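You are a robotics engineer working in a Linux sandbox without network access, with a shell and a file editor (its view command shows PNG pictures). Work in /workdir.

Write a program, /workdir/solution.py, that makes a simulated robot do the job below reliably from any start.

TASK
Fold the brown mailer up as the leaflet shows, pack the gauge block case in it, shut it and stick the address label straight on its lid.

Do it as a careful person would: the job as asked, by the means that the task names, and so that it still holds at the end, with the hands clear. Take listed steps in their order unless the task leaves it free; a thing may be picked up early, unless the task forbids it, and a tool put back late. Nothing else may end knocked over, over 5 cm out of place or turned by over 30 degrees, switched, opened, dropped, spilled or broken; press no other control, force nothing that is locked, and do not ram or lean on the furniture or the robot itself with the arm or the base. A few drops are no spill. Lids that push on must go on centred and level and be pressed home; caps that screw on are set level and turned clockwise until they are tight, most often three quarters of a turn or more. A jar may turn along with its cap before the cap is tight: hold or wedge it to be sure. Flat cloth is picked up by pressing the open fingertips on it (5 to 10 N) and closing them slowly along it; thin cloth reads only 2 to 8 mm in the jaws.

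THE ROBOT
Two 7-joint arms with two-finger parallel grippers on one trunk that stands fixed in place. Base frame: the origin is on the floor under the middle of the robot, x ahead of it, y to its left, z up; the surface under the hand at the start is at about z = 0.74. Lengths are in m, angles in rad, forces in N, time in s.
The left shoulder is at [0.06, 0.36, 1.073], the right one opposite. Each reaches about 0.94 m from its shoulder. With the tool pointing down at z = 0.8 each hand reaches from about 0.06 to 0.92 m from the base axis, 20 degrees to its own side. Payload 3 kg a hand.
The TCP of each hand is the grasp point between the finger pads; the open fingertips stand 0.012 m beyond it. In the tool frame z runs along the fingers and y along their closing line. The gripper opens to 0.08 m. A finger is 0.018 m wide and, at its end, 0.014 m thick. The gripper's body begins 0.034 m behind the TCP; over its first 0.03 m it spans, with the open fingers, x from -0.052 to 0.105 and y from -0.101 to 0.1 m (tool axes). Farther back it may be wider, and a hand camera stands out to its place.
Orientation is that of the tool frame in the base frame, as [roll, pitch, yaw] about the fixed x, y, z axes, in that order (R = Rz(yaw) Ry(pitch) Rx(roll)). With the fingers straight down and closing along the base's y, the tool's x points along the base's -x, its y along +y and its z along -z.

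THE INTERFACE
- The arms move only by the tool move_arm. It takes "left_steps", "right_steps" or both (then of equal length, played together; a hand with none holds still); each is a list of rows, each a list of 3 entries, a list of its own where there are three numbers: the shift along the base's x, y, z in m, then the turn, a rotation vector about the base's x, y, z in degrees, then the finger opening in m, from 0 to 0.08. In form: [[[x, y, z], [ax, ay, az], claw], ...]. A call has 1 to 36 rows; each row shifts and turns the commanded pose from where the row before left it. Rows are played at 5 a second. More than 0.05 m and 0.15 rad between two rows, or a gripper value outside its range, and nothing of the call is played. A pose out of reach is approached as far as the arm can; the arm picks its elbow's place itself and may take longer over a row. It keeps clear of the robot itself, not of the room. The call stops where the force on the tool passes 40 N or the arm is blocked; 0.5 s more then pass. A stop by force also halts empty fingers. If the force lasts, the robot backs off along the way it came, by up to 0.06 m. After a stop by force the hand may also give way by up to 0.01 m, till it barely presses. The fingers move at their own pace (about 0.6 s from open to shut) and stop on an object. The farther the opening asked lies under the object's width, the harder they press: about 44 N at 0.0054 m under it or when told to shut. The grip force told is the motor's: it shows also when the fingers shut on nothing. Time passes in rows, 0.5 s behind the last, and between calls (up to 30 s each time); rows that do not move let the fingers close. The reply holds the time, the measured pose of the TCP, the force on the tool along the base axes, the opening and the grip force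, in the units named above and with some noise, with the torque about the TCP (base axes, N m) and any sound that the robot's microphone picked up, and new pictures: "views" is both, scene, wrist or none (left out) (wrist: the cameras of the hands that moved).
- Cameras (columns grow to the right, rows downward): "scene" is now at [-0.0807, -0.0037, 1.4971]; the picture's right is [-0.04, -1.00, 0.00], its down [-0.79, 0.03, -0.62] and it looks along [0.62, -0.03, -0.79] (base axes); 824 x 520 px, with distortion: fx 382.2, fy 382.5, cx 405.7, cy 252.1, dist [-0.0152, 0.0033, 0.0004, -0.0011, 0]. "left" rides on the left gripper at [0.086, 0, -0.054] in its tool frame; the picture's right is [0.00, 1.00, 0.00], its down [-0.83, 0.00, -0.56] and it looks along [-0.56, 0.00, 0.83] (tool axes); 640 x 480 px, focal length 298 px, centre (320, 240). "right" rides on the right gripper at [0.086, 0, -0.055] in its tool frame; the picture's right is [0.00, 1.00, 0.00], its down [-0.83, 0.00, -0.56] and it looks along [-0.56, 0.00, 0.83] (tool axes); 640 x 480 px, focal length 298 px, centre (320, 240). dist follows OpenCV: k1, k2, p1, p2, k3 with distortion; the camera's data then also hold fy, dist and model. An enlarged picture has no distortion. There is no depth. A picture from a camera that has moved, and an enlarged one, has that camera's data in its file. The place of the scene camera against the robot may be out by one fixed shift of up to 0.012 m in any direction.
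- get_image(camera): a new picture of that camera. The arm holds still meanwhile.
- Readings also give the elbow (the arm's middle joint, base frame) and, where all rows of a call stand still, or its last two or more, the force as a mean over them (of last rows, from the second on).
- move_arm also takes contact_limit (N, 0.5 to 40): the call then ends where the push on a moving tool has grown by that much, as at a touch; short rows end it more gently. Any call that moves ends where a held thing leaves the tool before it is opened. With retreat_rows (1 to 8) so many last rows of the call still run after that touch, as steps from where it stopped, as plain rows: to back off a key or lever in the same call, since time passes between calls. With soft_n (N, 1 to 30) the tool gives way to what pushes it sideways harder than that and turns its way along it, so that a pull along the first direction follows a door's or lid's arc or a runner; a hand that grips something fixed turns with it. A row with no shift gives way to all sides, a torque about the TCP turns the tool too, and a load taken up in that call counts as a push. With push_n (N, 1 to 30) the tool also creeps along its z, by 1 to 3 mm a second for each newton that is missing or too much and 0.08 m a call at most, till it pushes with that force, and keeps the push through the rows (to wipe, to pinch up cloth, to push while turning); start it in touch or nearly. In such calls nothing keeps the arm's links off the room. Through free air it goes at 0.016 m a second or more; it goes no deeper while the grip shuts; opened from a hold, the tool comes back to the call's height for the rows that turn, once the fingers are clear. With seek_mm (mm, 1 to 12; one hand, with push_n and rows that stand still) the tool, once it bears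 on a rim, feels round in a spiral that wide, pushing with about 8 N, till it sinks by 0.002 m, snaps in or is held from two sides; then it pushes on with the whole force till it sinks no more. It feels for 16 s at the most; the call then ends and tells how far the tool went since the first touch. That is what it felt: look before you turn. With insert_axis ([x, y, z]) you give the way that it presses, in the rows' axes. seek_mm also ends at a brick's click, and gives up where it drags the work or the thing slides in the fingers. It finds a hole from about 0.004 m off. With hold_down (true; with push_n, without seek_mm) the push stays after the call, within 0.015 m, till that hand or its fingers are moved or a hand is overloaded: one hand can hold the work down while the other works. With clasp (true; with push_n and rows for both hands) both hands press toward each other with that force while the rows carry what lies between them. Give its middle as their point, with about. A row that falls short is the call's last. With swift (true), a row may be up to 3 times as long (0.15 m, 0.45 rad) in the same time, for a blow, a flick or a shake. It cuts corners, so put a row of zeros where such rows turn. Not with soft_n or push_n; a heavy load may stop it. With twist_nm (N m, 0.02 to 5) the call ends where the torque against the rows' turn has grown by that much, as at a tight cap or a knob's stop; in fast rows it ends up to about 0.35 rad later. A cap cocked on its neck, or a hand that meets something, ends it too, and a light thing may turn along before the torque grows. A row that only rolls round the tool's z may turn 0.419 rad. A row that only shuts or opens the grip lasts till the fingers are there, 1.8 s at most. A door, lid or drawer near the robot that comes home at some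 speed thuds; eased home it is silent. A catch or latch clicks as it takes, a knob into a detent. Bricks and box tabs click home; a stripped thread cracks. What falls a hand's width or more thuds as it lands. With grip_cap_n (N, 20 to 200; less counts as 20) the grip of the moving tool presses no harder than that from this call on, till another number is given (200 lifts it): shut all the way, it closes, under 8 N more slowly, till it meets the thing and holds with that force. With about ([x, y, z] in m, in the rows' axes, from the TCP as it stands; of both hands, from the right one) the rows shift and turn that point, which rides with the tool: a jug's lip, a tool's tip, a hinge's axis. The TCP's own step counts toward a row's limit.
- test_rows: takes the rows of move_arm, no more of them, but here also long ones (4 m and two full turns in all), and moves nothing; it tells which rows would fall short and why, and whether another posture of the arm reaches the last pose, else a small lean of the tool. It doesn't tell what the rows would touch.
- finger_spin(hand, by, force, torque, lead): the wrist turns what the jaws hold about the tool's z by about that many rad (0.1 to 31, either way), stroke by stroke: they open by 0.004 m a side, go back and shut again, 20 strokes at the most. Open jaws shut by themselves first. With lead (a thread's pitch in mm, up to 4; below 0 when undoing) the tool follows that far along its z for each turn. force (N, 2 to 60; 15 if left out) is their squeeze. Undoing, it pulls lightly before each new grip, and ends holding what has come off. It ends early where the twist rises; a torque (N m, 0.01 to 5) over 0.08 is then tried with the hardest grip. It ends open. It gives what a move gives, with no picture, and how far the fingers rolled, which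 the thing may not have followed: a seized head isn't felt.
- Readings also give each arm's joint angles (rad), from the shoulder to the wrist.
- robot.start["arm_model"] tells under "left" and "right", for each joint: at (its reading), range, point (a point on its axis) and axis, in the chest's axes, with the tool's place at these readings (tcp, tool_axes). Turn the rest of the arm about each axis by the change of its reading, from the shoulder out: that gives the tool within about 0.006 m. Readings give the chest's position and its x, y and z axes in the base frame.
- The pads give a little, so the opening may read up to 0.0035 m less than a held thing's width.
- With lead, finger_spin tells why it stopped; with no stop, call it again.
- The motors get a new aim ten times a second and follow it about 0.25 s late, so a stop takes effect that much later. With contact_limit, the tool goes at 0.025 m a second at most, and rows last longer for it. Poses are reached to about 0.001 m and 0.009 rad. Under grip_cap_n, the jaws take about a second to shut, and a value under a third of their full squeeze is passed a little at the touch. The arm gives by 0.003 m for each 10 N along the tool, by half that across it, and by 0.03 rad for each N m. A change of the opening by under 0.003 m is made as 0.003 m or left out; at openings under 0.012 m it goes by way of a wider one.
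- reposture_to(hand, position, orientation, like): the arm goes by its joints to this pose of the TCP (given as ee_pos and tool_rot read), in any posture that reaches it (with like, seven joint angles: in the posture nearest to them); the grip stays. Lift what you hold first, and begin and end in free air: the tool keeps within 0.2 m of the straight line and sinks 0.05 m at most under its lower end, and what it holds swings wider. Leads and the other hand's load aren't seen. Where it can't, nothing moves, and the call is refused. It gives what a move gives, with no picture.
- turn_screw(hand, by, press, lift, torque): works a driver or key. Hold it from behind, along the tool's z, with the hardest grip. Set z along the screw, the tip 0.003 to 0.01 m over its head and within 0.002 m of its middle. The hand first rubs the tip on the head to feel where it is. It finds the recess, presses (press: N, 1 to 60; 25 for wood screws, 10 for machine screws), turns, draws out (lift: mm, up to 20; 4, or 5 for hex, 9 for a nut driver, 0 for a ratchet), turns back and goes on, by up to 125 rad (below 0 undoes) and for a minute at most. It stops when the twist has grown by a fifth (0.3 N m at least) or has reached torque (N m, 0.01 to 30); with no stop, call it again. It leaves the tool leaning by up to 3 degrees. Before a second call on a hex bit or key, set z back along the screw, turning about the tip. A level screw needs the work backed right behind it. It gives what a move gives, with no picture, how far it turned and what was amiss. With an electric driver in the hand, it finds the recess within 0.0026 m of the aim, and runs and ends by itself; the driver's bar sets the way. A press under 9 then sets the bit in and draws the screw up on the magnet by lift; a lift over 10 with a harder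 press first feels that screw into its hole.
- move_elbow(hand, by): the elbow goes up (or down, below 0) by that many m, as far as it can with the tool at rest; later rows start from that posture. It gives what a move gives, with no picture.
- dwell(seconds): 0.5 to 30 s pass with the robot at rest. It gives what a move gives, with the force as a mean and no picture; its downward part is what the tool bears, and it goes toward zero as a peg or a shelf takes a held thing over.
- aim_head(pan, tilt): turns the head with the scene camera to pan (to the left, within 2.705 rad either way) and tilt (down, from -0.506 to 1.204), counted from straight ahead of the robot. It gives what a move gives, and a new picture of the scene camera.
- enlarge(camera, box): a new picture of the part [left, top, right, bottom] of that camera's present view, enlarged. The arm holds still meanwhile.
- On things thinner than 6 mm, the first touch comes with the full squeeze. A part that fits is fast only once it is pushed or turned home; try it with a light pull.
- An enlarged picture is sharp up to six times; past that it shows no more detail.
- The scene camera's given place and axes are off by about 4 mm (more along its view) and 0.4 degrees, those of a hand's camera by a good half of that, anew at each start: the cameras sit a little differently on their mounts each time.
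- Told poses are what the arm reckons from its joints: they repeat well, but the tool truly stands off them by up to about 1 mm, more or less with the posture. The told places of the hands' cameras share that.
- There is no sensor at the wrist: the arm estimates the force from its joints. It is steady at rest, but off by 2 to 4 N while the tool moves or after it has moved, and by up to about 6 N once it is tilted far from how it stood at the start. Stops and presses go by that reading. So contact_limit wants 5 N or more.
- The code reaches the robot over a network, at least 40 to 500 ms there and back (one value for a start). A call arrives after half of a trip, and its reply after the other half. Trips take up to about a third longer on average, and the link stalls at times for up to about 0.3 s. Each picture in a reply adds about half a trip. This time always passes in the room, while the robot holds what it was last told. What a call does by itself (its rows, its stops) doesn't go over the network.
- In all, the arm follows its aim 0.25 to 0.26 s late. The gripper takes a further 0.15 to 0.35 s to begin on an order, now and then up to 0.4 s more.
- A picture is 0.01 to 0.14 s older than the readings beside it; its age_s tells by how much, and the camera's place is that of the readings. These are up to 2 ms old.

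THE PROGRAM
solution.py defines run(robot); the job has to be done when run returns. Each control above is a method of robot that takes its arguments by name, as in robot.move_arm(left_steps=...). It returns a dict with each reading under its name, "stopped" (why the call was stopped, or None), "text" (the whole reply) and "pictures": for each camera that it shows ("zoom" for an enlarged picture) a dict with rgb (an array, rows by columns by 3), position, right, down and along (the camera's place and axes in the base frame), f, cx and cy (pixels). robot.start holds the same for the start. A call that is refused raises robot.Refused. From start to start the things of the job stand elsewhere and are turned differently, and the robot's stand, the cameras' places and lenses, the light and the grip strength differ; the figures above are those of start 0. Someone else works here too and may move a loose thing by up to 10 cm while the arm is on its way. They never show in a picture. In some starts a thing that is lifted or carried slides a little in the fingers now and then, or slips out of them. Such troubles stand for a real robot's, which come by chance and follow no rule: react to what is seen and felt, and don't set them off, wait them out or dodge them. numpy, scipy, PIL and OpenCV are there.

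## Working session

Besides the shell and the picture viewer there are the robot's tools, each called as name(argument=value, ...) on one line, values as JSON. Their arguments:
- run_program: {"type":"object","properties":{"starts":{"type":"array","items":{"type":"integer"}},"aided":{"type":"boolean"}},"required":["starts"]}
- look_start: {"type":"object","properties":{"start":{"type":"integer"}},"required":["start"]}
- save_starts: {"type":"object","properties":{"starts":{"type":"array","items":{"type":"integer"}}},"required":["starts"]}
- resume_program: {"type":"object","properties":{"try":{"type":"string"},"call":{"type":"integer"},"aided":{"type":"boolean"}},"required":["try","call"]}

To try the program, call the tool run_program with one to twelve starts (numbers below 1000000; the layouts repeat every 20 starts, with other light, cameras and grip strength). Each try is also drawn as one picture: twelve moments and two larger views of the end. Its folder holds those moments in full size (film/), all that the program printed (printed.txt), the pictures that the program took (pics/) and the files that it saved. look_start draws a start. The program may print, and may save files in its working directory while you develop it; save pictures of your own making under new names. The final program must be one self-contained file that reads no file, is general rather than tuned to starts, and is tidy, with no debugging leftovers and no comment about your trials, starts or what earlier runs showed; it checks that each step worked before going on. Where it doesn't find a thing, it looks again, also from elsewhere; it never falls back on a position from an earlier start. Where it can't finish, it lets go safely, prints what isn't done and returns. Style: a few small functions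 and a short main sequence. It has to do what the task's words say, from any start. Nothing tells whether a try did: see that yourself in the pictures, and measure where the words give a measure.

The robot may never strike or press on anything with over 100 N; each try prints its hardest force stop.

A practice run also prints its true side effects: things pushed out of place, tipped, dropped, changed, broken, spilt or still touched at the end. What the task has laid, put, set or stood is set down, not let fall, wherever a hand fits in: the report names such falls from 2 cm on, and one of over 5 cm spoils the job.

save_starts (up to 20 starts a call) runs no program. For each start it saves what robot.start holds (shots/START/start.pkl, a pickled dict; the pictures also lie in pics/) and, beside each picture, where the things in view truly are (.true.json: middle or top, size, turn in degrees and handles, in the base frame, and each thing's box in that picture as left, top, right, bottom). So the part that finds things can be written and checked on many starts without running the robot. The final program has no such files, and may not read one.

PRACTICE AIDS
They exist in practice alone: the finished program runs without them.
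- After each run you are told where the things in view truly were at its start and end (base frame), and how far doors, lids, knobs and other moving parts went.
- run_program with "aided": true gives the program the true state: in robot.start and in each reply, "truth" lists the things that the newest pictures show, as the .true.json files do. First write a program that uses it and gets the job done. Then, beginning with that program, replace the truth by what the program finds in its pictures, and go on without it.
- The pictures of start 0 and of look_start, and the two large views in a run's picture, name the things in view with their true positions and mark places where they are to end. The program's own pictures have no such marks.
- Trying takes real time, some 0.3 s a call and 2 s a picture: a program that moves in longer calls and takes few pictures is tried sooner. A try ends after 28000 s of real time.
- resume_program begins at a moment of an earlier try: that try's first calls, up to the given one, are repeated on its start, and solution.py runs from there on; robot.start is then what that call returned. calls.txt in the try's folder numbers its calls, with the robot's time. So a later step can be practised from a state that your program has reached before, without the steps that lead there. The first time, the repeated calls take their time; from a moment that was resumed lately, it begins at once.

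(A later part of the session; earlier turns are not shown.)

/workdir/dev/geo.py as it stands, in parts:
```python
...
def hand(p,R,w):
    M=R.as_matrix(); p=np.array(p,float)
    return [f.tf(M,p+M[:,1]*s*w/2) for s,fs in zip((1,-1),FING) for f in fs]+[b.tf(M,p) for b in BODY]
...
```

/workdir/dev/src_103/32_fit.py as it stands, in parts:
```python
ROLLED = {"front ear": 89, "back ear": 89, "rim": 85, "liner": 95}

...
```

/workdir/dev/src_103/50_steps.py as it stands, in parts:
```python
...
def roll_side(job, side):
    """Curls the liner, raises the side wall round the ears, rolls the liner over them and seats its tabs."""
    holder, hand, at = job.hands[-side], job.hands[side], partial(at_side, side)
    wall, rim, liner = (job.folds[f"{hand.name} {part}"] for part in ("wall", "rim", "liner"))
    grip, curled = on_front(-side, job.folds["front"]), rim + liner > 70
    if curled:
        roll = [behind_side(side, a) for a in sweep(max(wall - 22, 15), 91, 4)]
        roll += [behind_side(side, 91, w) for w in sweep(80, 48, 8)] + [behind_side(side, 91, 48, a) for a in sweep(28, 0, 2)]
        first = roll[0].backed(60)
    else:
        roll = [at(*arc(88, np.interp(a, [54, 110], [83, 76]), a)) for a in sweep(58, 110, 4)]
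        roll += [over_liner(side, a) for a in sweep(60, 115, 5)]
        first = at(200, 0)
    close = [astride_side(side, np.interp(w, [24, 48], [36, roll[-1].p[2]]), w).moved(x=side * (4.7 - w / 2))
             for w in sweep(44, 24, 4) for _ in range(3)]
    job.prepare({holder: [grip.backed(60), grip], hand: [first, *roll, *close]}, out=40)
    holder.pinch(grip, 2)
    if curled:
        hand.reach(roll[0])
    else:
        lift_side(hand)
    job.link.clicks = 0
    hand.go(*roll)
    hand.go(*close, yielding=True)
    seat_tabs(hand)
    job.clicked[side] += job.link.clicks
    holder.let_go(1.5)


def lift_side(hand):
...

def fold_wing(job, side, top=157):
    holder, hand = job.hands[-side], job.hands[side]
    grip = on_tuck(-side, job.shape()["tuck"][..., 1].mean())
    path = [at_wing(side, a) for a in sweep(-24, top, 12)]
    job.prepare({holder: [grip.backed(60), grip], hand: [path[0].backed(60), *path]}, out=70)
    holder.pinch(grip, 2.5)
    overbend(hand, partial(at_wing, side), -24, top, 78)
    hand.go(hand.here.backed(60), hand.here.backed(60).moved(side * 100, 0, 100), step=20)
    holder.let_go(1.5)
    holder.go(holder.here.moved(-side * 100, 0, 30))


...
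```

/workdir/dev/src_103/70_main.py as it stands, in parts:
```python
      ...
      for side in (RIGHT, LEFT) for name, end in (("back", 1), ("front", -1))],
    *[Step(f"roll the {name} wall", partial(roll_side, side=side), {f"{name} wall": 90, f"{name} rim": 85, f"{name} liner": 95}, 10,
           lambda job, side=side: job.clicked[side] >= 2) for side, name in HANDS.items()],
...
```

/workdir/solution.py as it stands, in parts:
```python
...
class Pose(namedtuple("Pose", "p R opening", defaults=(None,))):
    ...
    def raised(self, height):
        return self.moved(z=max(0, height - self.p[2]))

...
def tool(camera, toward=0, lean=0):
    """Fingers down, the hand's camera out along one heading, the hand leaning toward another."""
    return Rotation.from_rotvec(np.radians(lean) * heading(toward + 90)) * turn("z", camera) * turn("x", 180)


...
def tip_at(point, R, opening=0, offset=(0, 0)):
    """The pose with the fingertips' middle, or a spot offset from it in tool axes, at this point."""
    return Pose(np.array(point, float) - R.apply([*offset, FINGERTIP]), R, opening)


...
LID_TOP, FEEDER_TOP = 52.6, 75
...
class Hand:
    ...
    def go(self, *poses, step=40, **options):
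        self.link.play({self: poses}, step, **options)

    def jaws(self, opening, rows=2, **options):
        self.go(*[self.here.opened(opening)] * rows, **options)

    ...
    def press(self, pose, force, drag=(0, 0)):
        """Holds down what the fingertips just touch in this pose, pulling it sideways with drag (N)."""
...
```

```bash
cd /workdir; ls runs/104_start210/pics | grep png | head -24 | tr '\n' ' '; echo; ls runs/104_start211/pics | grep png | head -28 | tr '\n' ' '; echo; ls runs/104_start210/film runs/104_start211/film | tr '\n' ' '; sed -n 47,57p runs/104_start210/calls.txt | tr '\n' ';'; sed -n 72,82p runs/104_start211/calls.txt | tr '\n' ';'; grep -h "force" runs/09[015]_start*/log.txt | cut -c1-120 | head -20
```

```text
000_left.png 000_right.png 000_scene.png 007_scene.png 008_scene.png 009_zoom.png 013_left.png 017_left.png 020_left.png 028_right.png 032_right.png 035_right.png 045_scene.png 046_zoom.png 052_scene.png 053_zoom.png 054_zoom.png 063_right.png 099_zoom.png 100_left.png 101_right.png 102_zoom.png 110_right.png 130_zoom.png 
000_left.png 000_right.png 000_scene.png 007_scene.png 008_scene.png 009_zoom.png 013_left.png 016_left.png 020_left.png 027_right.png 030_right.png 034_right.png 043_scene.png 044_zoom.png 049_scene.png 050_zoom.png 051_zoom.png 060_right.png 082_zoom.png 083_left.png 084_right.png 092_right.png 126_zoom.png 127_left.png 128_right.png 129_zoom.png 137_right.png 156_zoom.png 
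runs/104_start210/film: 00_0s.png 01_40s.png 02_77s.png 03_195s.png 04_315s.png 05_487s.png 06_667s.png 07_826s.png 08_1018s.png 09_1401s.png 10_1706s.png 11_1977s.png  runs/104_start211/film: 00_0s.png 01_43s.png 02_98s.png 03_169s.png 04_265s.png 05_425s.png 06_651s.png 07_805s.png 08_997s.png 09_1228s.png 10_1493s.png 11_1706s.png 47 108.6 s move_arm;48 109.0 s get_image;49 112.0 s move_arm;50 113.5 s move_arm;51 116.2 s move_arm;52 118.2 s move_arm;53 119.5 s move_arm;54 120.8 s move_arm;55 123.0 s move_arm;56 124.5 s dwell;57 125.9 s move_arm;72 159.8 s move_arm;73 160.1 s get_image;74 162.6 s move_arm;75 163.7 s move_arm;76 166.3 s move_arm;77 168.0 s move_arm;78 169.2 s move_arm;79 170.4 s move_arm;80 172.1 s move_arm;81 173.3 s dwell;82 174.5 s move_arm;@1176.0 >> stopped in row 3 (right hand): force at 42 N 
@1184.0 >> stopped in row 2 (right hand): force at 41 N 
@935.0 >> stopped in row 4 (right hand): force at 40 N 
@883.8 >> stopped in row 1 (right hand): force at 44 N 
@1069.9 >> stopped in row 3 (left hand): force at 40 N 
@1111.7 >> stopped in row 2 (left hand): force at 40 N 
@1119.9 >> stopped in row 1 (left hand): force at 40 N 
@1127.9 >> stopped in row 3 (left hand): force at 40 N 
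@118.3 >> stopped in row 8 (right hand): force at 40 N 
PRINT Trying to raise the front wall: stopped in row 8 (right hand): the force on the tool passed its limit at 40 N 
@874.4 >> stopped in row 5 (right hand): force at 40 N 
@884.5 >> stopped in row 5 (right hand): force at 40 N 
@992.9 >> stopped in row 1 (right hand): force at 42 N 
@1017.5 >> stopped in row 2 (right hand): force at 43 N 
@1025.0 >> stopped in row 3 (right hand): force at 42 N 
@1033.8 >> stopped in row 3 (right hand): force at 43 N 
@1310.0 >> stopped in row 2 (right hand): force at 40 N 
@1314.7 >> stopped in row 15 (right hand): force at 40 N 
@1323.7 >> stopped in row 3 (right hand): force at 40 N 
@1330.4 >> stopped in row 4 (right hand): force at 40 N 
```

```bash
cd /workdir; python3 - <<'E'
import cv2,numpy as np
a=[cv2.imread(f) for f in ('runs/104_start210/pics/063_right.png','runs/104_start211/pics/092_right.png','runs/104_start211/film/03_169s.png')]
a[2]=cv2.resize(a[2][60:330,140:500],(640,480))
cv2.imwrite('dev/m.png',cv2.resize(np.hstack(a),None,fx=.8,fy=.8))
E
grep -l "118.3 >> stopped" runs/09*/log.txt; grep -h -A3 "118.3 >> stopped" runs/09*/log.txt | cut -c1-220
```

```text
runs/091_start106/log.txt
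@118.3 >> stopped in row 8 (right hand): force at 40 N 
PRINT Trying to raise the front wall: stopped in row 8 (right hand): the force on the tool passed its limit at 40 N 
   at raise_front:1052 prepare:909 make_room:1398  [ 373.  -35. -110.] [-125.5  -91.5   12.9] [ 1.2 -1.8  1.6] [ 59.  220.6  12.3] [-1.4 -1.1 -0.9]
@158.2 raise front wall: FW=0 err [-0.6 -0.3  0.3] F 13
```

View /workdir/dev/m.png

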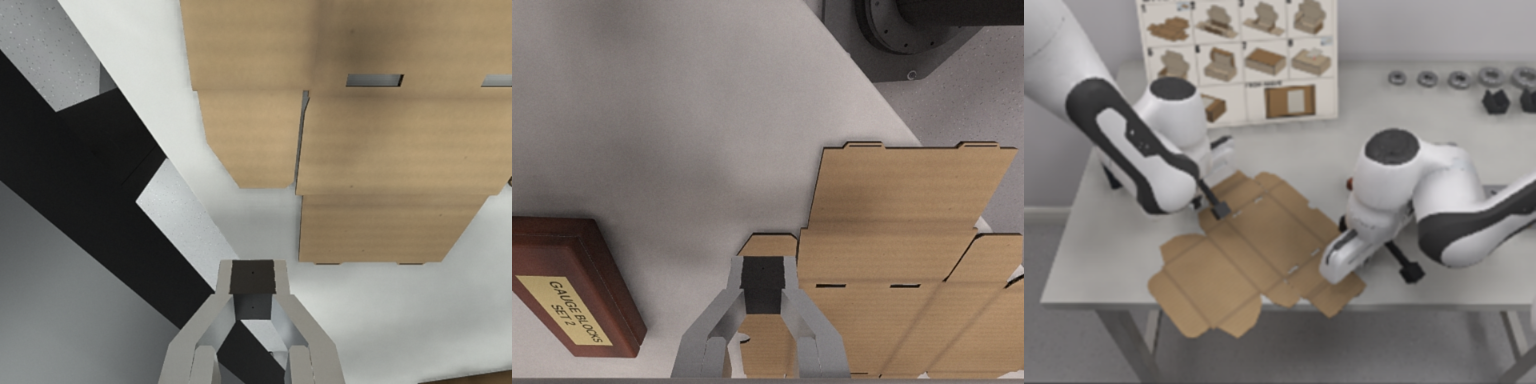

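```bash
cd /workdir; cp -r src dev/src_104; python3 - <<'E'
def sub(p,a,b):
    s=open(p).read(); assert s.count(a)==1,(p,a); open(p,'w').write(s.replace(a,b))
sub('src/50_steps.py','''    job.clicked[side] += job.link.clicks
''','''    job.clicked[side] += job.link.clicks
    if job.clicked[side] >= 2:
        press_rim(hand)
''')
sub('src/50_steps.py','''def fold_wing(job''','''def press_rim(hand):
    """Presses a wall whose tabs have clicked all the way home."""
    rim = tip_at((hand.side * 84.5, -24, LID_TOP), tool(270))
    hand.jaws(0, 4)
    hand.press(rim, 23)
    hand.go(rim.raised(90), step=15)


def fold_wing(job''')
sub('src/32_fit.py','"rim": 85, "liner": 95}','"rim": 88, "liner": 91}')
sub('src/70_main.py','f"{name} rim": 85, f"{name} liner": 95}','f"{name} rim": 88, f"{name} liner": 91}')
E
timeout 300 python3 dev/fake.py 3 2>&1 | tail -4; grep -n "click" dev/fake.py | cut -c1-200; cat src/*.py > solution.py; python3 -m py_compile solution.py; cp solution.py dev/final_106.py; diff dev/final_104.py solution.py
```

```text
   site roll right wall [471.  -23.3 -96.9] -> [471.   26.7 -90. ] -0.38 1.0
   site pack case [471.   26.7 -90. ] -> [431.   60.  -72.9] -0.36 0.89
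   lay
rows 2755 cpu 25.023049354553223
562c562
< ROLLED = {"front ear": 89, "back ear": 89, "rim": 85, "liner": 95}
---
> ROLLED = {"front ear": 89, "back ear": 89, "rim": 88, "liner": 91}
1161a1162,1163
>     if job.clicked[side] >= 2:
>         press_rim(hand)
1207a1210,1217
> def press_rim(hand):
>     """Presses a wall whose tabs have clicked all the way home."""
>     rim = tip_at((hand.side * 84.5, -24, LID_TOP), tool(270))
>     hand.jaws(0, 4)
>     hand.press(rim, 23)
>     hand.go(rim.raised(90), step=15)
> 
> 
1753c1763
<     *[Step(f"roll the {name} wall", partial(roll_side, side=side), {f"{name} wall": 90, f"{name} rim": 85, f"{name} liner": 95}, 10,
---
>     *[Step(f"roll the {name} wall", partial(roll_side, side=side), {f"{name} wall": 90, f"{name} rim": 88, f"{name} liner": 91}, 10,
```

run_program(starts=[212,213,214,215,216,217,218,219,220,221,227,228], aided=false)

```text
start 212: the program ran to its end; ended at 1360 s after 733 calls; force stops 0; side effects: none; picture: runs/106_start212/film.png
truly, at the start (base frame, m): brown mailer middle [0.544, -0.041, 0.741], turned -113.0 degrees; gauge block case middle [0.662, -0.272, 0.752], turned 170.0 degrees; brown mailer inside top [0.548, -0.042, 0.743], turned -113.0 degrees; address label middle [0.707, 0.174, 0.815], turned -107.0 degrees; small round plug gauge middle [0.58, -0.407, 0.786], turned -90.0 degrees; square plug gauge middle [0.524, -0.407, 0.786], turned -90.0 degrees; triangle plug gauge middle [0.636, -0.407, 0.786], turned -90.0 degrees; brown mailer right back ear middle [0.572, -0.169, 0.741], turned to 0.0 degrees (shut 90.0, open 0.0); brown mailer right inner wall middle [0.479, -0.196, 0.741], turned to 0.0 degrees (shut 90.0, open 0.0); large round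 plug gauge middle [0.692, -0.407, 0.786], turned -90.0 degrees; brown mailer right lid wing middle [0.649, -0.187, 0.741], turned to 0.0 degrees (shut 90.0, open 0.0); brown mailer right wall top middle [0.49, -0.171, 0.741], turned to 0.0 degrees (shut 90.0, open 0.0); gauge holder middle [0.608, -0.407, 0.748], turned -90.0 degrees; brown mailer right outer wall middle [0.5, -0.145, 0.741], turned to -0.0 degrees (shut 90.0, open 0.0); brown mailer left front ear middle [0.516, 0.088, 0.741], turned to -0.0 degrees (shut 90.0, open 0.0); brown mailer left inner wall middle [0.609, 0.114, 0.741], turned to 0.0 degrees (shut 90.0, open 0.0)
truly, at the end (base frame, m): brown mailer middle [0.497, -0.023, 0.741], turned -81.0 degrees; address label middle [0.499, -0.044, 0.79], turned -81.0 degrees; square plug gauge middle [0.524, -0.407, 0.786], turned -90.0 degrees; small round plug gauge middle [0.58, -0.407, 0.786], turned -90.0 degrees; triangle plug gauge middle [0.636, -0.407, 0.786], turned -90.0 degrees; valve block middle [0.598, -0.562, 0.753], turned -90.0 degrees; gauge holder middle [0.608, -0.407, 0.748], turned -90.0 degrees; large round plug gauge middle [0.692, -0.407, 0.786], turned -90.0 degrees
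truly, parts that move: brown mailer right back ear turns from 90 (shut) to 0 (open) degrees: 0 at the start, -26.9 to 148.5 on the way, 89.4 at the end; brown mailer right inner wall turns from 90 (shut) to 0 (open) degrees: 0 at the start, 0 to 135.2 on the way, 95.1 at the end; brown mailer right lid wing turns from 90 (shut) to 0 (open) degrees: 0 at the start, 0 to 154.6 on the way, 90.9 at the end; brown mailer right wall top turns from 90 (shut) to 0 (open) degrees: 0 at the start, 0 to 85.8 on the way, 84 at the end; brown mailer right outer wall turns from 90 (shut) to 0 (open) degrees: -0 at the start, -0.1 to 90.6 on the way, 89.4 at the end; brown mailer left front ear turns from 90 (shut) to 0 (open) degrees: -0 at the start, -34 to 154.8 on the way, 89.4 at the end; brown mailer left inner wall turns from 90 (shut) to 0 (open) degrees: 0 at the start, 0 to 130.4 on the way, 94.6 at the end; brown mailer right front ear turns from 90 (shut) to 0 (open) degrees: -0 at the start, -34 to 154.2 on the way, 89.4 at the end
The mailer is folded, packed, shut and labelled.

start 213: the program ran to its end; ended at 1547 s after 839 calls; force stops 0; side effects: none; picture: runs/106_start213/film.png
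truly, at the start (base frame, m): brown mailer middle [0.394, 0.046, 0.741], turned -91.0 degrees; gauge block case middle [0.594, -0.193, 0.752], turned -79.0 degrees; brown mailer inside top [0.398, 0.046, 0.743], turned -91.0 degrees; address label middle [0.494, 0.316, 0.815], turned -90.0 degrees; brown mailer right lid wing middle [0.545, -0.052, 0.741], turned to 0.0 degrees (shut 90.0, open 0.0); brown mailer right back ear middle [0.467, -0.063, 0.741], turned to 0.0 degrees (shut 90.0, open 0.0); large round plug gauge middle [0.542, -0.307, 0.786], turned -90.0 degrees; triangle plug gauge middle [0.486, -0.307, 0.786], turned -90.0 degrees; label feeder middle [0.537, 0.316, 0.777], turned -90.0 degrees; small round plug gauge middle [0.43, -0.307, 0.786], turned -90.0 degrees; brown mailer right inner wall middle [0.39, -0.122, 0.741], turned to 0.0 degrees (shut 90.0, open 0.0); brown mailer right wall top middle [0.39, -0.094, 0.741], turned to 0.0 degrees (shut 90.0, open 0.0); brown mailer lid middle [0.546, 0.042, 0.741], turned to -0.0 degrees (shut 90.0, open 0.0); brown mailer right outer wall middle [0.391, -0.067, 0.741], turned to -0.0 degrees (shut 90.0, open 0.0); brown mailer tuck flap middle [0.618, 0.04, 0.741], turned to -0.0 degrees (shut 90.0, open 0.0); brown mailer left inner wall middle [0.398, 0.214, 0.741], turned to 0.0 degrees (shut 90.0, open 0.0)
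truly, at the end (base frame, m): brown mailer middle [0.407, 0.083, 0.741], turned -71.0 degrees; address label middle [0.413, 0.062, 0.79], turned -72.0 degrees; valve block middle [0.448, -0.462, 0.753], turned -90.0 degrees; small round plug gauge middle [0.43, -0.307, 0.786], turned -90.0 degrees; square plug gauge middle [0.374, -0.307, 0.786], turned -90.0 degrees; triangle plug gauge middle [0.486, -0.307, 0.786], turned -90.0 degrees; large round plug gauge middle [0.542, -0.307, 0.786], turned -90.0 degrees; label feeder middle [0.537, 0.316, 0.777], turned -90.0 degrees; gauge holder middle [0.458, -0.307, 0.748], turned -90.0 degrees; brown mailer left wall top middle [0.38, 0.163, 0.791], turned to 84.3 degrees (shut 90.0, open 0.0); brown mailer left outer wall middle [0.379, 0.166, 0.766], turned to 89.4 degrees (shut 90.0, open 0.0); brown mailer left inner wall middle [0.381, 0.16, 0.767], turned to 94.8 degrees (shut 90.0, open 0.0); brown mailer left lid wing middle [0.383, 0.155, 0.77], turned to 91.3 degrees (shut 90.0, open 0.0); brown mailer left front ear middle [0.351, 0.154, 0.765], turned to 89.4 degrees (shut 90.0, open 0.0)
truly, parts that move: brown mailer right lid wing turns from 90 (shut) to 0 (open) degrees: 0 at the start, 0 to 151.6 on the way, 89.1 at the end; brown mailer right back ear turns from 90 (shut) to 0 (open) degrees: 0 at the start, -30.6 to 150.4 on the way, 89.4 at the end; brown mailer right inner wall turns from 90 (shut) to 0 (open) degrees: 0 at the start, 0 to 138.6 on the way, 93.3 at the end; brown mailer right wall top turns from 90 (shut) to 0 (open) degrees: 0 at the start, 0 to 88 on the way, 85.8 at the end; brown mailer lid turns from 90 (shut) to 0 (open) degrees: -0 at the start, -1.8 to 91.5 on the way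, 91.5 at the end; brown mailer right outer wall turns from 90 (shut) to 0 (open) degrees: -0 at the start, -0.1 to 90.6 on the way, 89.4 at the end; brown mailer tuck flap turns from 90 (shut) to 0 (open) degrees: -0 at the start, -0 to 109.7 on the way, 87.9 at the end; brown mailer left inner wall turns from 90 (shut) to 0 (open) degrees: 0 at the start, 0 to 131.4 on the way, 94.8 at the end
The mailer is folded, packed, shut and labelled.

start 214: the program ran to its end; ended at 1300 s after 732 calls; force stops 0; side effects: none; picture: runs/106_start214/film.png
truly, at the start (base frame, m): brown mailer middle [0.388, -0.163, 0.741], turned -94.0 degrees; gauge block case middle [0.67, -0.329, 0.752], turned 71.0 degrees; brown mailer inside top [0.392, -0.163, 0.743], turned -94.0 degrees; address label middle [0.556, 0.138, 0.815], turned -88.0 degrees; label feeder middle [0.599, 0.139, 0.777], turned -88.0 degrees; small round plug gauge middle [0.48, -0.507, 0.786], turned -90.0 degrees; triangle plug gauge middle [0.536, -0.507, 0.786], turned -90.0 degrees; square plug gauge middle [0.424, -0.507, 0.786], turned -90.0 degrees; large round plug gauge middle [0.592, -0.507, 0.786], turned -90.0 degrees; gauge holder middle [0.508, -0.507, 0.748], turned -90.0 degrees; brown mailer right back ear middle [0.456, -0.276, 0.741], turned to 0.0 degrees (shut 90.0, open 0.0); brown mailer right inner wall middle [0.376, -0.331, 0.741], turned to 0.0 degrees (shut 90.0, open 0.0); brown mailer right lid wing middle [0.534, -0.268, 0.741], turned to 0.0 degrees (shut 90.0, open 0.0); brown mailer right wall top middle [0.378, -0.303, 0.741], turned to 0.0 degrees (shut 90.0, open 0.0); brown mailer right outer wall middle [0.38, -0.275, 0.741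], turned to 0.0 degrees (shut 90.0, open 0.0); brown mailer left lid wing middle [0.548, -0.08, 0.741], turned to 0.0 degrees (shut 90.0, open 0.0)
truly, at the end (base frame, m): brown mailer middle [0.506, -0.077, 0.741], turned -78.0 degrees; address label middle [0.509, -0.1, 0.79], turned -77.0 degrees; square plug gauge middle [0.424, -0.507, 0.786], turned -90.0 degrees; small round plug gauge middle [0.48, -0.507, 0.786], turned -90.0 degrees; triangle plug gauge middle [0.536, -0.507, 0.786], turned -90.0 degrees; gauge holder middle [0.508, -0.507, 0.748], turned -90.0 degrees; large round plug gauge middle [0.592, -0.507, 0.786], turned -90.0 degrees; valve block middle [0.498, -0.662, 0.753], turned -90.0 degrees; brown mailer right wall top middle [0.524, -0.16, 0.791], turned to 85.3 degrees (shut 90.0, open 0.0); brown mailer right front ear middle [0.495, -0.167, 0.765], turned to 89.4 degrees (shut 90.0, open 0.0); brown mailer right outer wall middle [0.525, -0.164, 0.766], turned to 89.4 degrees (shut 90.0, open 0.0); brown mailer right inner wall middle [0.524, -0.157, 0.767], turned to 93.9 degrees (shut 90.0, open 0.0); brown mailer right lid wing middle [0.523, -0.152, 0.77], turned to 92.2 degrees (shut 90.0, open 0.0)
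truly, parts that move: brown mailer right back ear turns from 90 (shut) to 0 (open) degrees: 0 at the start, -27.9 to 151.7 on the way, 89.4 at the end; brown mailer right inner wall turns from 90 (shut) to 0 (open) degrees: 0 at the start, 0 to 131.5 on the way, 93.9 at the end; brown mailer right lid wing turns from 90 (shut) to 0 (open) degrees: 0 at the start, 0 to 156.7 on the way, 92.2 at the end; brown mailer right wall top turns from 90 (shut) to 0 (open) degrees: 0 at the start, 0 to 87.5 on the way, 85.3 at the end; brown mailer right outer wall turns from 90 (shut) to 0 (open) degrees: 0 at the start, -0.1 to 90.7 on the way, 89.4 at the end; brown mailer left lid wing turns from 90 (shut) to 0 (open) degrees: 0 at the start, 0 to 156 on the way, 91.4 at the end; brown mailer lid turns from 90 (shut) to 0 (open) degrees: -0 at the start, -1.7 to 91.5 on the way, 91.5 at the end; brown mailer right front ear turns from 90 (shut) to 0 (open) degrees: -0 at the start, -49.4 to 153.7 on the way, 89.4 at the end
The mailer is folded, packed, shut and labelled.

start 215: the program ran to its end; ended at 1694 s after 781 calls; force stops 0; side effects: none; picture: runs/106_start215/film.png
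truly, at the start (base frame, m): brown mailer middle [0.492, 0.034, 0.741], turned -128.0 degrees; gauge block case middle [0.609, -0.285, 0.752], turned -30.0 degrees; brown mailer inside top [0.495, 0.032, 0.743], turned -128.0 degrees; address label middle [0.659, 0.164, 0.815], turned -76.0 degrees; brown mailer right lid wing middle [0.554, -0.135, 0.741], turned to 0.0 degrees (shut 90.0, open 0.0); brown mailer tuck flap middle [0.668, -0.105, 0.741], turned to -0.0 degrees (shut 90.0, open 0.0); brown mailer right back ear middle [0.485, -0.097, 0.741], turned to 0.0 degrees (shut 90.0, open 0.0); brown mailer lid middle [0.612, -0.06, 0.741], turned to -0.0 degrees (shut 90.0, open 0.0); triangle plug gauge middle [0.586, -0.407, 0.786], turned -90.0 degrees; small round plug gauge middle [0.53, -0.407, 0.786], turned -90.0 degrees; large round plug gauge middle [0.642, -0.407, 0.786], turned -90.0 degrees; brown mailer back wall middle [0.552, -0.013, 0.741], turned to -0.0 degrees (shut 90.0, open 0.0); square plug gauge middle [0.474, -0.407, 0.786], turned -90.0 degrees; gauge holder middle [0.558, -0.407, 0.748], turned -90.0 degrees; brown mailer right outer wall middle [0.422, -0.055, 0.741], turned to -0.0 degrees (shut 90.0, open 0.0); brown mailer right wall top middle [0.405, -0.076, 0.741], turned to 0.0 degrees (shut 90.0, open 0.0)
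truly, at the end (base frame, m): brown mailer middle [0.466, -0.006, 0.741], turned -84.0 degrees; address label middle [0.462, -0.025, 0.79], turned -84.0 degrees; square plug gauge middle [0.474, -0.407, 0.786], turned -90.0 degrees; small round plug gauge middle [0.53, -0.407, 0.786], turned -90.0 degrees; triangle plug gauge middle [0.586, -0.407, 0.786], turned -90.0 degrees; valve block middle [0.548, -0.562, 0.753], turned -90.0 degrees; gauge holder middle [0.558, -0.407, 0.748], turned -90.0 degrees; large round plug gauge middle [0.642, -0.407, 0.786], turned -90.0 degrees
truly, parts that move: brown mailer right lid wing turns from 90 (shut) to 0 (open) degrees: 0 at the start, 0 to 154.7 on the way, 91.2 at the end; brown mailer tuck flap turns from 90 (shut) to 0 (open) degrees: -0 at the start, -0 to 116.8 on the way, 87.9 at the end; brown mailer right back ear turns from 90 (shut) to 0 (open) degrees: 0 at the start, -27.8 to 153.5 on the way, 89.4 at the end; brown mailer lid turns from 90 (shut) to 0 (open) degrees: -0 at the start, -2.1 to 91.5 on the way, 91.5 at the end; brown mailer back wall turns from 90 (shut) to 0 (open) degrees: -0 at the start, -0 to 148.2 on the way, 91.2 at the end; brown mailer right outer wall turns from 90 (shut) to 0 (open) degrees: -0 at the start, -0.1 to 90.7 on the way, 89.4 at the end; brown mailer right wall top turns from 90 (shut) to 0 (open) degrees: 0 at the start, 0 to 90.2 on the way, 88.4 at the end; brown mailer left front ear turns from 90 (shut) to 0 (open) degrees: -0 at the start, -38.6 to 149.2 on the way, 89.4 at the end
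The mailer is folded, packed, shut and labelled.

start 216: the program ran to its end; ended at 1456 s after 853 calls; force stops 0; side effects: none; picture: runs/106_start216/film.png
truly, at the start (base frame, m): brown mailer middle [0.435, 0.104, 0.741], turned -100.0 degrees; gauge block case middle [0.6, -0.144, 0.752], turned 31.0 degrees; brown mailer inside top [0.439, 0.103, 0.743], turned -100.0 degrees; address label middle [0.577, 0.335, 0.815], turned -95.0 degrees; large round plug gauge middle [0.592, -0.307, 0.786], turned -90.0 degrees; label feeder middle [0.62, 0.332, 0.777], turned -95.0 degrees; triangle plug gauge middle [0.536, -0.307, 0.786], turned -90.0 degrees; small round plug gauge middle [0.48, -0.307, 0.786], turned -90.0 degrees; gauge holder middle [0.508, -0.307, 0.748], turned -90.0 degrees; brown mailer right lid wing middle [0.569, -0.017, 0.741], turned to 0.0 degrees (shut 90.0, open 0.0); brown mailer left inner wall middle [0.466, 0.269, 0.741], turned to 0.0 degrees (shut 90.0, open 0.0); square plug gauge middle [0.424, -0.307, 0.786], turned -90.0 degrees; brown mailer left back ear middle [0.529, 0.196, 0.741], turned to 0.0 degrees (shut 90.0, open 0.0); brown mailer left wall top middle [0.461, 0.242, 0.741], turned to 0.0 degrees (shut 90.0, open 0.0); brown mailer left lid wing middle [0.604, 0.169, 0.741], turned to 0.0 degrees (shut 90.0, open 0.0); brown mailer left outer wall middle [0.456, 0.215, 0.741], turned to -0.0 degrees (shut 90.0, open 0.0)
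truly, at the end (base frame, m): brown mailer middle [0.46, 0.077, 0.741], turned -73.0 degrees; address label middle [0.459, 0.056, 0.789], turned -73.0 degrees; valve block middle [0.498, -0.462, 0.753], turned -90.0 degrees; square plug gauge middle [0.424, -0.307, 0.786], turned -90.0 degrees; small round plug gauge middle [0.48, -0.307, 0.786], turned -90.0 degrees; triangle plug gauge middle [0.536, -0.307, 0.786], turned -90.0 degrees; gauge holder middle [0.508, -0.307, 0.748], turned -90.0 degrees; large round plug gauge middle [0.592, -0.307, 0.786], turned -90.0 degrees; label feeder middle [0.62, 0.332, 0.777], turned -95.0 degrees; brown mailer left wall top middle [0.435, 0.158, 0.791], turned to 86.2 degrees (shut 90.0, open 0.0); brown mailer left outer wall middle [0.434, 0.162, 0.766], turned to 89.4 degrees (shut 90.0, open 0.0); brown mailer left inner wall middle [0.436, 0.155, 0.767], turned to 92.9 degrees (shut 90.0, open 0.0); brown mailer left lid wing middle [0.438, 0.15, 0.771], turned to 92.8 degrees (shut 90.0, open 0.0); brown mailer left front ear middle [0.406, 0.15, 0.765], turned to 89.4 degrees (shut 90.0, open 0.0)
truly, parts that move: brown mailer right lid wing turns from 90 (shut) to 0 (open) degrees: 0 at the start, 0 to 156.7 on the way, 92.1 at the end; brown mailer left inner wall turns from 90 (shut) to 0 (open) degrees: 0 at the start, 0 to 130.2 on the way, 92.9 at the end; brown mailer left back ear turns from 90 (shut) to 0 (open) degrees: 0 at the start, -27.7 to 150.4 on the way, 89.5 at the end; brown mailer left wall top turns from 90 (shut) to 0 (open) degrees: 0 at the start, -0.6 to 88.3 on the way, 86.2 at the end; brown mailer left lid wing turns from 90 (shut) to 0 (open) degrees: 0 at the start, 0 to 157.7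 on the way, 92.8 at the end; brown mailer left outer wall turns from 90 (shut) to 0 (open) degrees: -0 at the start, -0.1 to 90.6 on the way, 89.4 at the end; brown mailer right back ear turns from 90 (shut) to 0 (open) degrees: 0 at the start, -27.7 to 151 on the way, 89.4 at the end; brown mailer tuck flap turns from 90 (shut) to 0 (open) degrees: -0 at the start, -0.2 to 114.9 on the way, 87.9 at the end
Trying to pack the case: stopped in row 12 (right hand): the held thing left the tool; the commanded pose is now the measured one
The mailer is folded, packed, shut and labelled.

start 217: the program ran to its end; ended at 1418 s after 780 calls; force stops 0; side effects: none; picture: runs/106_start217/film.png
truly, at the start (base frame, m): brown mailer middle [0.42, -0.059, 0.741], turned -81.0 degrees; gauge block case middle [0.6, -0.234, 0.752], turned 111.0 degrees; brown mailer inside top [0.424, -0.058, 0.743], turned -81.0 degrees; address label middle [0.492, 0.256, 0.815], turned -119.0 degrees; label feeder middle [0.53, 0.236, 0.777], turned -119.0 degrees; small round plug gauge middle [0.48, -0.407, 0.786], turned -90.0 degrees; square plug gauge middle [0.424, -0.407, 0.786], turned -90.0 degrees; triangle plug gauge middle [0.536, -0.407, 0.786], turned -90.0 degrees; brown mailer right inner wall middle [0.445, -0.225, 0.741], turned to 0.0 degrees (shut 90.0, open 0.0); brown mailer right wall top middle [0.441, -0.198, 0.741], turned to 0.0 degrees (shut 90.0, open 0.0); large round plug gauge middle [0.592, -0.407, 0.786], turned -90.0 degrees; brown mailer right outer wall middle [0.437, -0.171, 0.741], turned to -0.0 degrees (shut 90.0, open 0.0); gauge holder middle [0.508, -0.407, 0.748], turned -90.0 degrees; brown mailer right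 back ear middle [0.511, -0.154, 0.741], turned to 0.0 degrees (shut 90.0, open 0.0); brown mailer right front ear middle [0.361, -0.177, 0.741], turned to -0.0 degrees (shut 90.0, open 0.0); brown mailer left lid wing middle [0.557, 0.058, 0.741], turned to 0.0 degrees (shut 90.0, open 0.0)
truly, at the end (base frame, m): brown mailer middle [0.461, 0.011, 0.741], turned -81.0 degrees; address label middle [0.463, -0.009, 0.79], turned -81.0 degrees; square plug gauge middle [0.424, -0.407, 0.786], turned -90.0 degrees; small round plug gauge middle [0.48, -0.407, 0.786], turned -90.0 degrees; triangle plug gauge middle [0.536, -0.407, 0.786], turned -90.0 degrees; valve block middle [0.498, -0.562, 0.753], turned -90.0 degrees; gauge holder middle [0.508, -0.407, 0.748], turned -90.0 degrees; large round plug gauge middle [0.592, -0.407, 0.786], turned -90.0 degrees; label feeder middle [0.53, 0.236, 0.777], turned -119.0 degrees
truly, parts that move: brown mailer right inner wall turns from 90 (shut) to 0 (open) degrees: 0 at the start, 0 to 140.1 on the way, 95 at the end; brown mailer right wall top turns from 90 (shut) to 0 (open) degrees: 0 at the start, 0 to 85.9 on the way, 84.1 at the end; brown mailer right outer wall turns from 90 (shut) to 0 (open) degrees: -0 at the start, -0.1 to 90.6 on the way, 89.4 at the end; brown mailer right back ear turns from 90 (shut) to 0 (open) degrees: 0 at the start, -27.1 to 151.2 on the way, 89.4 at the end; brown mailer right front ear turns from 90 (shut) to 0 (open) degrees: -0 at the start, -27.9 to 150.8 on the way, 89.4 at the end; brown mailer left lid wing turns from 90 (shut) to 0 (open) degrees: 0 at the start, 0 to 154.7 on the way, 91 at the end; brown mailer right lid wing turns from 90 (shut) to 0 (open)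 degrees: 0 at the start, 0 to 157.2 on the way, 92.3 at the end; brown mailer back wall turns from 90 (shut) to 0 (open) degrees: -0 at the start, -0 to 147.6 on the way, 91.2 at the end
The mailer is folded, packed, shut and labelled.

start 218: the program ran to its end; ended at 2129 s after 961 calls; force stops 0; side effects: none; picture: runs/106_start218/film.png
truly, at the start (base frame, m): brown mailer middle [0.49, 0.065, 0.741], turned 126.0 degrees; gauge block case middle [0.59, -0.266, 0.752], turned -172.0 degrees; brown mailer inside top [0.486, 0.062, 0.743], turned 126.0 degrees; address label middle [0.541, 0.257, 0.815], turned -79.0 degrees; label feeder middle [0.583, 0.265, 0.777], turned -79.0 degrees; brown mailer right front ear middle [0.488, 0.196, 0.741], turned to -0.0 degrees (shut 90.0, open 0.0); brown mailer right wall top middle [0.407, 0.179, 0.741], turned to 0.0 degrees (shut 90.0, open 0.0); brown mailer right inner wall middle [0.391, 0.201, 0.741], turned to 0.0 degrees (shut 90.0, open 0.0); brown mailer right outer wall middle [0.423, 0.156, 0.741], turned to 0.0 degrees (shut 90.0, open 0.0); brown mailer front wall middle [0.552, 0.11, 0.741], turned to 0.0 degrees (shut 90.0, open 0.0); brown mailer right back ear middle [0.365, 0.107, 0.741], turned to 0.0 degrees (shut 90.0, open 0.0); brown mailer left back ear middle [0.491, -0.067, 0.741], turned to 0.0 degrees (shut 90.0, open 0.0); brown mailer left lid wing middle [0.42, -0.102, 0.741], turned to 0.0 degrees (shut 90.0, open 0.0); brown mailer left inner wall middle [0.588, -0.072, 0.741], turned to 0.0 degrees (shut 90.0, open 0.0); brown mailer left wall top middle [0.572, -0.049, 0.741], turned to 0.0 degrees (shut 90.0, open 0.0); brown mailer back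 wall middle [0.427, 0.019, 0.741], turned to -0.0 degrees (shut 90.0, open 0.0)
truly, at the end (base frame, m): brown mailer middle [0.478, 0.044, 0.741], turned -88.0 degrees; address label middle [0.48, 0.025, 0.79], turned -88.0 degrees; square plug gauge middle [0.474, -0.357, 0.786], turned -90.0 degrees; small round plug gauge middle [0.53, -0.357, 0.786], turned -90.0 degrees; valve block middle [0.548, -0.512, 0.753], turned -90.0 degrees; triangle plug gauge middle [0.586, -0.357, 0.786], turned -90.0 degrees; gauge holder middle [0.558, -0.357, 0.748], turned -90.0 degrees; large round plug gauge middle [0.642, -0.357, 0.786], turned -90.0 degrees; label feeder middle [0.583, 0.265, 0.777], turned -79.0 degrees; brown mailer left wall top middle [0.474, 0.13, 0.791], turned to 84.7 degrees (shut 90.0, open 0.0); brown mailer left outer wall middle [0.474, 0.133, 0.766], turned to 89.4 degrees (shut 90.0, open 0.0); brown mailer left front ear middle [0.444, 0.128, 0.765], turned to 89.4 degrees (shut 90.0, open 0.0)
truly, parts that move: brown mailer right front ear turns from 90 (shut) to 0 (open) degrees: -0 at the start, -49 to 153.2 on the way, 89.4 at the end; brown mailer right wall top turns from 90 (shut) to 0 (open) degrees: 0 at the start, -0.1 to 85.8 on the way, 83.9 at the end; brown mailer right inner wall turns from 90 (shut) to 0 (open) degrees: 0 at the start, 0 to 133.6 on the way, 95.3 at the end; brown mailer right outer wall turns from 90 (shut) to 0 (open) degrees: 0 at the start, -1.1 to 90.7 on the way, 89.4 at the end; brown mailer front wall turns from 90 (shut) to 0 (open) degrees: 0 at the start, 0 to 151.9 on the way, 89.3 at the end; brown mailer right back ear turns from 90 (shut) to 0 (open) degrees: 0 at the start, -28.2 to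 151.4 on the way, 89.4 at the end; brown mailer left back ear turns from 90 (shut) to 0 (open) degrees: 0 at the start, -28.2 to 150.3 on the way, 89.4 at the end; brown mailer left lid wing turns from 90 (shut) to 0 (open) degrees: 0 at the start, 0 to 157.1 on the way, 92.6 at the end
Trying to raise the front wall: there is no room for the mailer
The mailer is folded, packed, shut and labelled.

start 219: the program ran to its end; ended at 1563 s after 811 calls; force stops 0; side effects: none; picture: runs/106_start219/film.png
truly, at the start (base frame, m): brown mailer middle [0.547, 0.027, 0.741], turned -100.0 degrees; gauge block case middle [0.643, -0.216, 0.752], turned -71.0 degrees; brown mailer inside top [0.551, 0.027, 0.743], turned -100.0 degrees; address label middle [0.662, 0.23, 0.815], turned -68.0 degrees; brown mailer left inner wall middle [0.577, 0.193, 0.741], turned to 0.0 degrees (shut 90.0, open 0.0); brown mailer left wall top middle [0.572, 0.166, 0.741], turned to 0.0 degrees (shut 90.0, open 0.0); brown mailer left front ear middle [0.492, 0.147, 0.741], turned to -0.0 degrees (shut 90.0, open 0.0); brown mailer left outer wall middle [0.567, 0.139, 0.741], turned to -0.0 degrees (shut 90.0, open 0.0); label feeder middle [0.702, 0.246, 0.777], turned -68.0 degrees; brown mailer left back ear middle [0.64, 0.12, 0.741], turned to 0.0 degrees (shut 90.0, open 0.0); small round plug gauge middle [0.58, -0.357, 0.786], turned -90.0 degrees; brown mailer right inner wall middle [0.517, -0.138, 0.741], turned to 0.0 degrees (shut 90.0, open 0.0); triangle plug gauge middle [0.636, -0.357, 0.786], turned -90.0 degrees; square plug gauge middle [0.524, -0.357, 0.786], turned -90.0 degrees; brown mailer right back ear middle [0.602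, -0.092, 0.741], turned to 0.0 degrees (shut 90.0, open 0.0); brown mailer right wall top middle [0.522, -0.111, 0.741], turned to 0.0 degrees (shut 90.0, open 0.0)
truly, at the end (base frame, m): brown mailer middle [0.468, 0.025, 0.741], turned -67.0 degrees; address label middle [0.478, 0.006, 0.79], turned -67.0 degrees; square plug gauge middle [0.524, -0.357, 0.786], turned -90.0 degrees; small round plug gauge middle [0.58, -0.357, 0.786], turned -90.0 degrees; valve block middle [0.598, -0.512, 0.753], turned -90.0 degrees; triangle plug gauge middle [0.636, -0.357, 0.786], turned -90.0 degrees; gauge holder middle [0.608, -0.357, 0.748], turned -90.0 degrees; large round plug gauge middle [0.692, -0.357, 0.786], turned -90.0 degrees
truly, parts that move: brown mailer left inner wall turns from 90 (shut) to 0 (open) degrees: 0 at the start, 0 to 130.7 on the way, 94.3 at the end; brown mailer left wall top turns from 90 (shut) to 0 (open) degrees: 0 at the start, -0.6 to 86.8 on the way, 84.8 at the end; brown mailer left front ear turns from 90 (shut) to 0 (open) degrees: -0 at the start, -32.9 to 152.6 on the way, 89.4 at the end; brown mailer left outer wall turns from 90 (shut) to 0 (open) degrees: -0 at the start, -0 to 90.6 on the way, 89.4 at the end; brown mailer left back ear turns from 90 (shut) to 0 (open) degrees: 0 at the start, -25.5 to 148.5 on the way, 89.4 at the end; brown mailer right inner wall turns from 90 (shut) to 0 (open) degrees: 0 at the start, 0 to 135.3 on the way, 93.2 at the end; brown mailer right back ear turns from 90 (shut) to 0 (open) degrees: 0 at the start, -25.5 to 149.3 on the way, 89.4 at the end; brown mailer right wall top turns from 90 (shut) to 0 (open) degrees: 0 at the start, 0 to 88.1 on the way, 86 at the end
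The mailer is folded, packed, shut and labelled.

start 220: the program ran to its end; ended at 1793 s after 1037 calls; force stops 1, the hardest at 42 N; side effects: none; picture: runs/106_start220/film.png
truly, at the start (base frame, m): brown mailer middle [0.465, -0.039, 0.741], turned -104.0 degrees; gauge block case middle [0.558, -0.265, 0.752], turned -106.0 degrees; brown mailer inside top [0.469, -0.04, 0.743], turned -104.0 degrees; address label middle [0.559, 0.198, 0.815], turned -59.0 degrees; label feeder middle [0.596, 0.221, 0.777], turned -59.0 degrees; small round plug gauge middle [0.48, -0.407, 0.786], turned -90.0 degrees; brown mailer right inner wall middle [0.424, -0.202, 0.741], turned to 0.0 degrees (shut 90.0, open 0.0); square plug gauge middle [0.424, -0.407, 0.786], turned -90.0 degrees; brown mailer right wall top middle [0.43, -0.176, 0.741], turned to 0.0 degrees (shut 90.0, open 0.0); triangle plug gauge middle [0.536, -0.407, 0.786], turned -90.0 degrees; brown mailer right back ear middle [0.512, -0.162, 0.741], turned to 0.0 degrees (shut 90.0, open 0.0); mailer leaflet middle [0.836, 0.059, 0.873], turned -94.0 degrees; brown mailer right outer wall middle [0.437, -0.149, 0.741], turned to -0.0 degrees (shut 90.0, open 0.0); large round plug gauge middle [0.592, -0.407, 0.786], turned -90.0 degrees; brown mailer right lid wing middle [0.591, -0.169, 0.741], turned to 0.0 degrees (shut 90.0, open 0.0); gauge holder middle [0.508, -0.407, 0.748], turned -90.0 degrees
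truly, at the end (base frame, m): brown mailer middle [0.481, -0.022, 0.741], turned -78.0 degrees; address label middle [0.484, -0.041, 0.79], turned -78.0 degrees; square plug gauge middle [0.422, -0.428, 0.786], turned -86.0 degrees; small round plug gauge middle [0.478, -0.424, 0.786], turned -86.0 degrees; triangle plug gauge middle [0.534, -0.42, 0.786], turned -86.0 degrees; valve block middle [0.498, -0.562, 0.753], turned -90.0 degrees; gauge holder middle [0.506, -0.422, 0.748], turned -86.0 degrees; large round plug gauge middle [0.59, -0.415, 0.786], turned -86.0 degrees; label feeder middle [0.596, 0.221, 0.777], turned -59.0 degrees
truly, parts that move: brown mailer right inner wall turns from 90 (shut) to 0 (open) degrees: 0 at the start, -0.1 to 109.1 on the way, 90.9 at the end; brown mailer right wall top turns from 90 (shut) to 0 (open) degrees: 0 at the start, -0.2 to 99.4 on the way, 88.3 at the end; brown mailer right back ear turns from 90 (shut) to 0 (open) degrees: 0 at the start, -25.5 to 147.7 on the way, 89.4 at the end; brown mailer right outer wall turns from 90 (shut) to 0 (open) degrees: -0 at the start, -0.1 to 90.5 on the way, 89.4 at the end; brown mailer right lid wing turns from 90 (shut) to 0 (open) degrees: 0 at the start, 0 to 154.8 on the way, 90.7 at the end; brown mailer right front ear turns from 90 (shut) to 0 (open) degrees: -0 at the start, -55.9 to 151 on the way, 89.4 at the end; brown mailer back wall turns from 90 (shut) to 0 (open) degrees: -0 at the start, -0 to 147 on the way, 91.2 at the end; brown mailer front wall turns from 90 (shut) to 0 (open) degrees: 0 at the start, 0 to 153.9 on the way, 89.3 at the end
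Trying to roll the right wall: stopped in row 8 (right hand): the force on the tool passed its limit at 42 N (the readings are from after the stop) (hand on the other arm); the commanded pose is now the measured one
Trying to pack the case: the case has slid in the fingers
The mailer is folded, packed, shut and labelled.

start 221: the program ran to its end; ended at 1610 s after 775 calls; force stops 0; side effects: none; picture: runs/106_start221/film.png
truly, at the start (base frame, m): brown mailer middle [0.543, -0.071, 0.741], turned -87.0 degrees; gauge block case middle [0.679, -0.288, 0.752], turned -70.0 degrees; brown mailer inside top [0.547, -0.071, 0.743], turned -87.0 degrees; address label middle [0.659, 0.144, 0.815], turned -92.0 degrees; brown mailer right inner wall middle [0.553, -0.239, 0.741], turned to 0.0 degrees (shut 90.0, open 0.0); brown mailer right wall top middle [0.551, -0.212, 0.741], turned to 0.0 degrees (shut 90.0, open 0.0); brown mailer right front ear middle [0.474, -0.183, 0.741], turned to -0.0 degrees (shut 90.0, open 0.0); brown mailer right outer wall middle [0.55, -0.184, 0.741], turned to -0.0 degrees (shut 90.0, open 0.0); brown mailer right back ear middle [0.625, -0.174, 0.741], turned to 0.0 degrees (shut 90.0, open 0.0); brown mailer left inner wall middle [0.533, 0.097, 0.741], turned to 0.0 degrees (shut 90.0, open 0.0); square plug gauge middle [0.524, -0.457, 0.786], turned -90.0 degrees; brown mailer front wall middle [0.466, -0.076, 0.741], turned to 0.0 degrees (shut 90.0, open 0.0); small round plug gauge middle [0.58, -0.457, 0.786], turned -90.0 degrees; brown mailer left wall top middle [0.534, 0.07, 0.741], turned to 0.0 degrees (shut 90.0, open 0.0); brown mailer left outer wall middle [0.536, 0.042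, 0.741], turned to -0.0 degrees (shut 90.0, open 0.0); brown mailer left front ear middle [0.461, 0.032, 0.741], turned to -0.0 degrees (shut 90.0, open 0.0)
truly, at the end (base frame, m): brown mailer middle [0.473, -0.023, 0.741], turned -72.0 degrees; address label middle [0.479, -0.043, 0.79], turned -72.0 degrees; square plug gauge middle [0.524, -0.457, 0.786], turned -90.0 degrees; small round plug gauge middle [0.58, -0.457, 0.786], turned -90.0 degrees; triangle plug gauge middle [0.636, -0.457, 0.786], turned -90.0 degrees; gauge holder middle [0.608, -0.457, 0.748], turned -90.0 degrees; valve block middle [0.598, -0.612, 0.753], turned -90.0 degrees; large round plug gauge middle [0.692, -0.457, 0.786], turned -90.0 degrees
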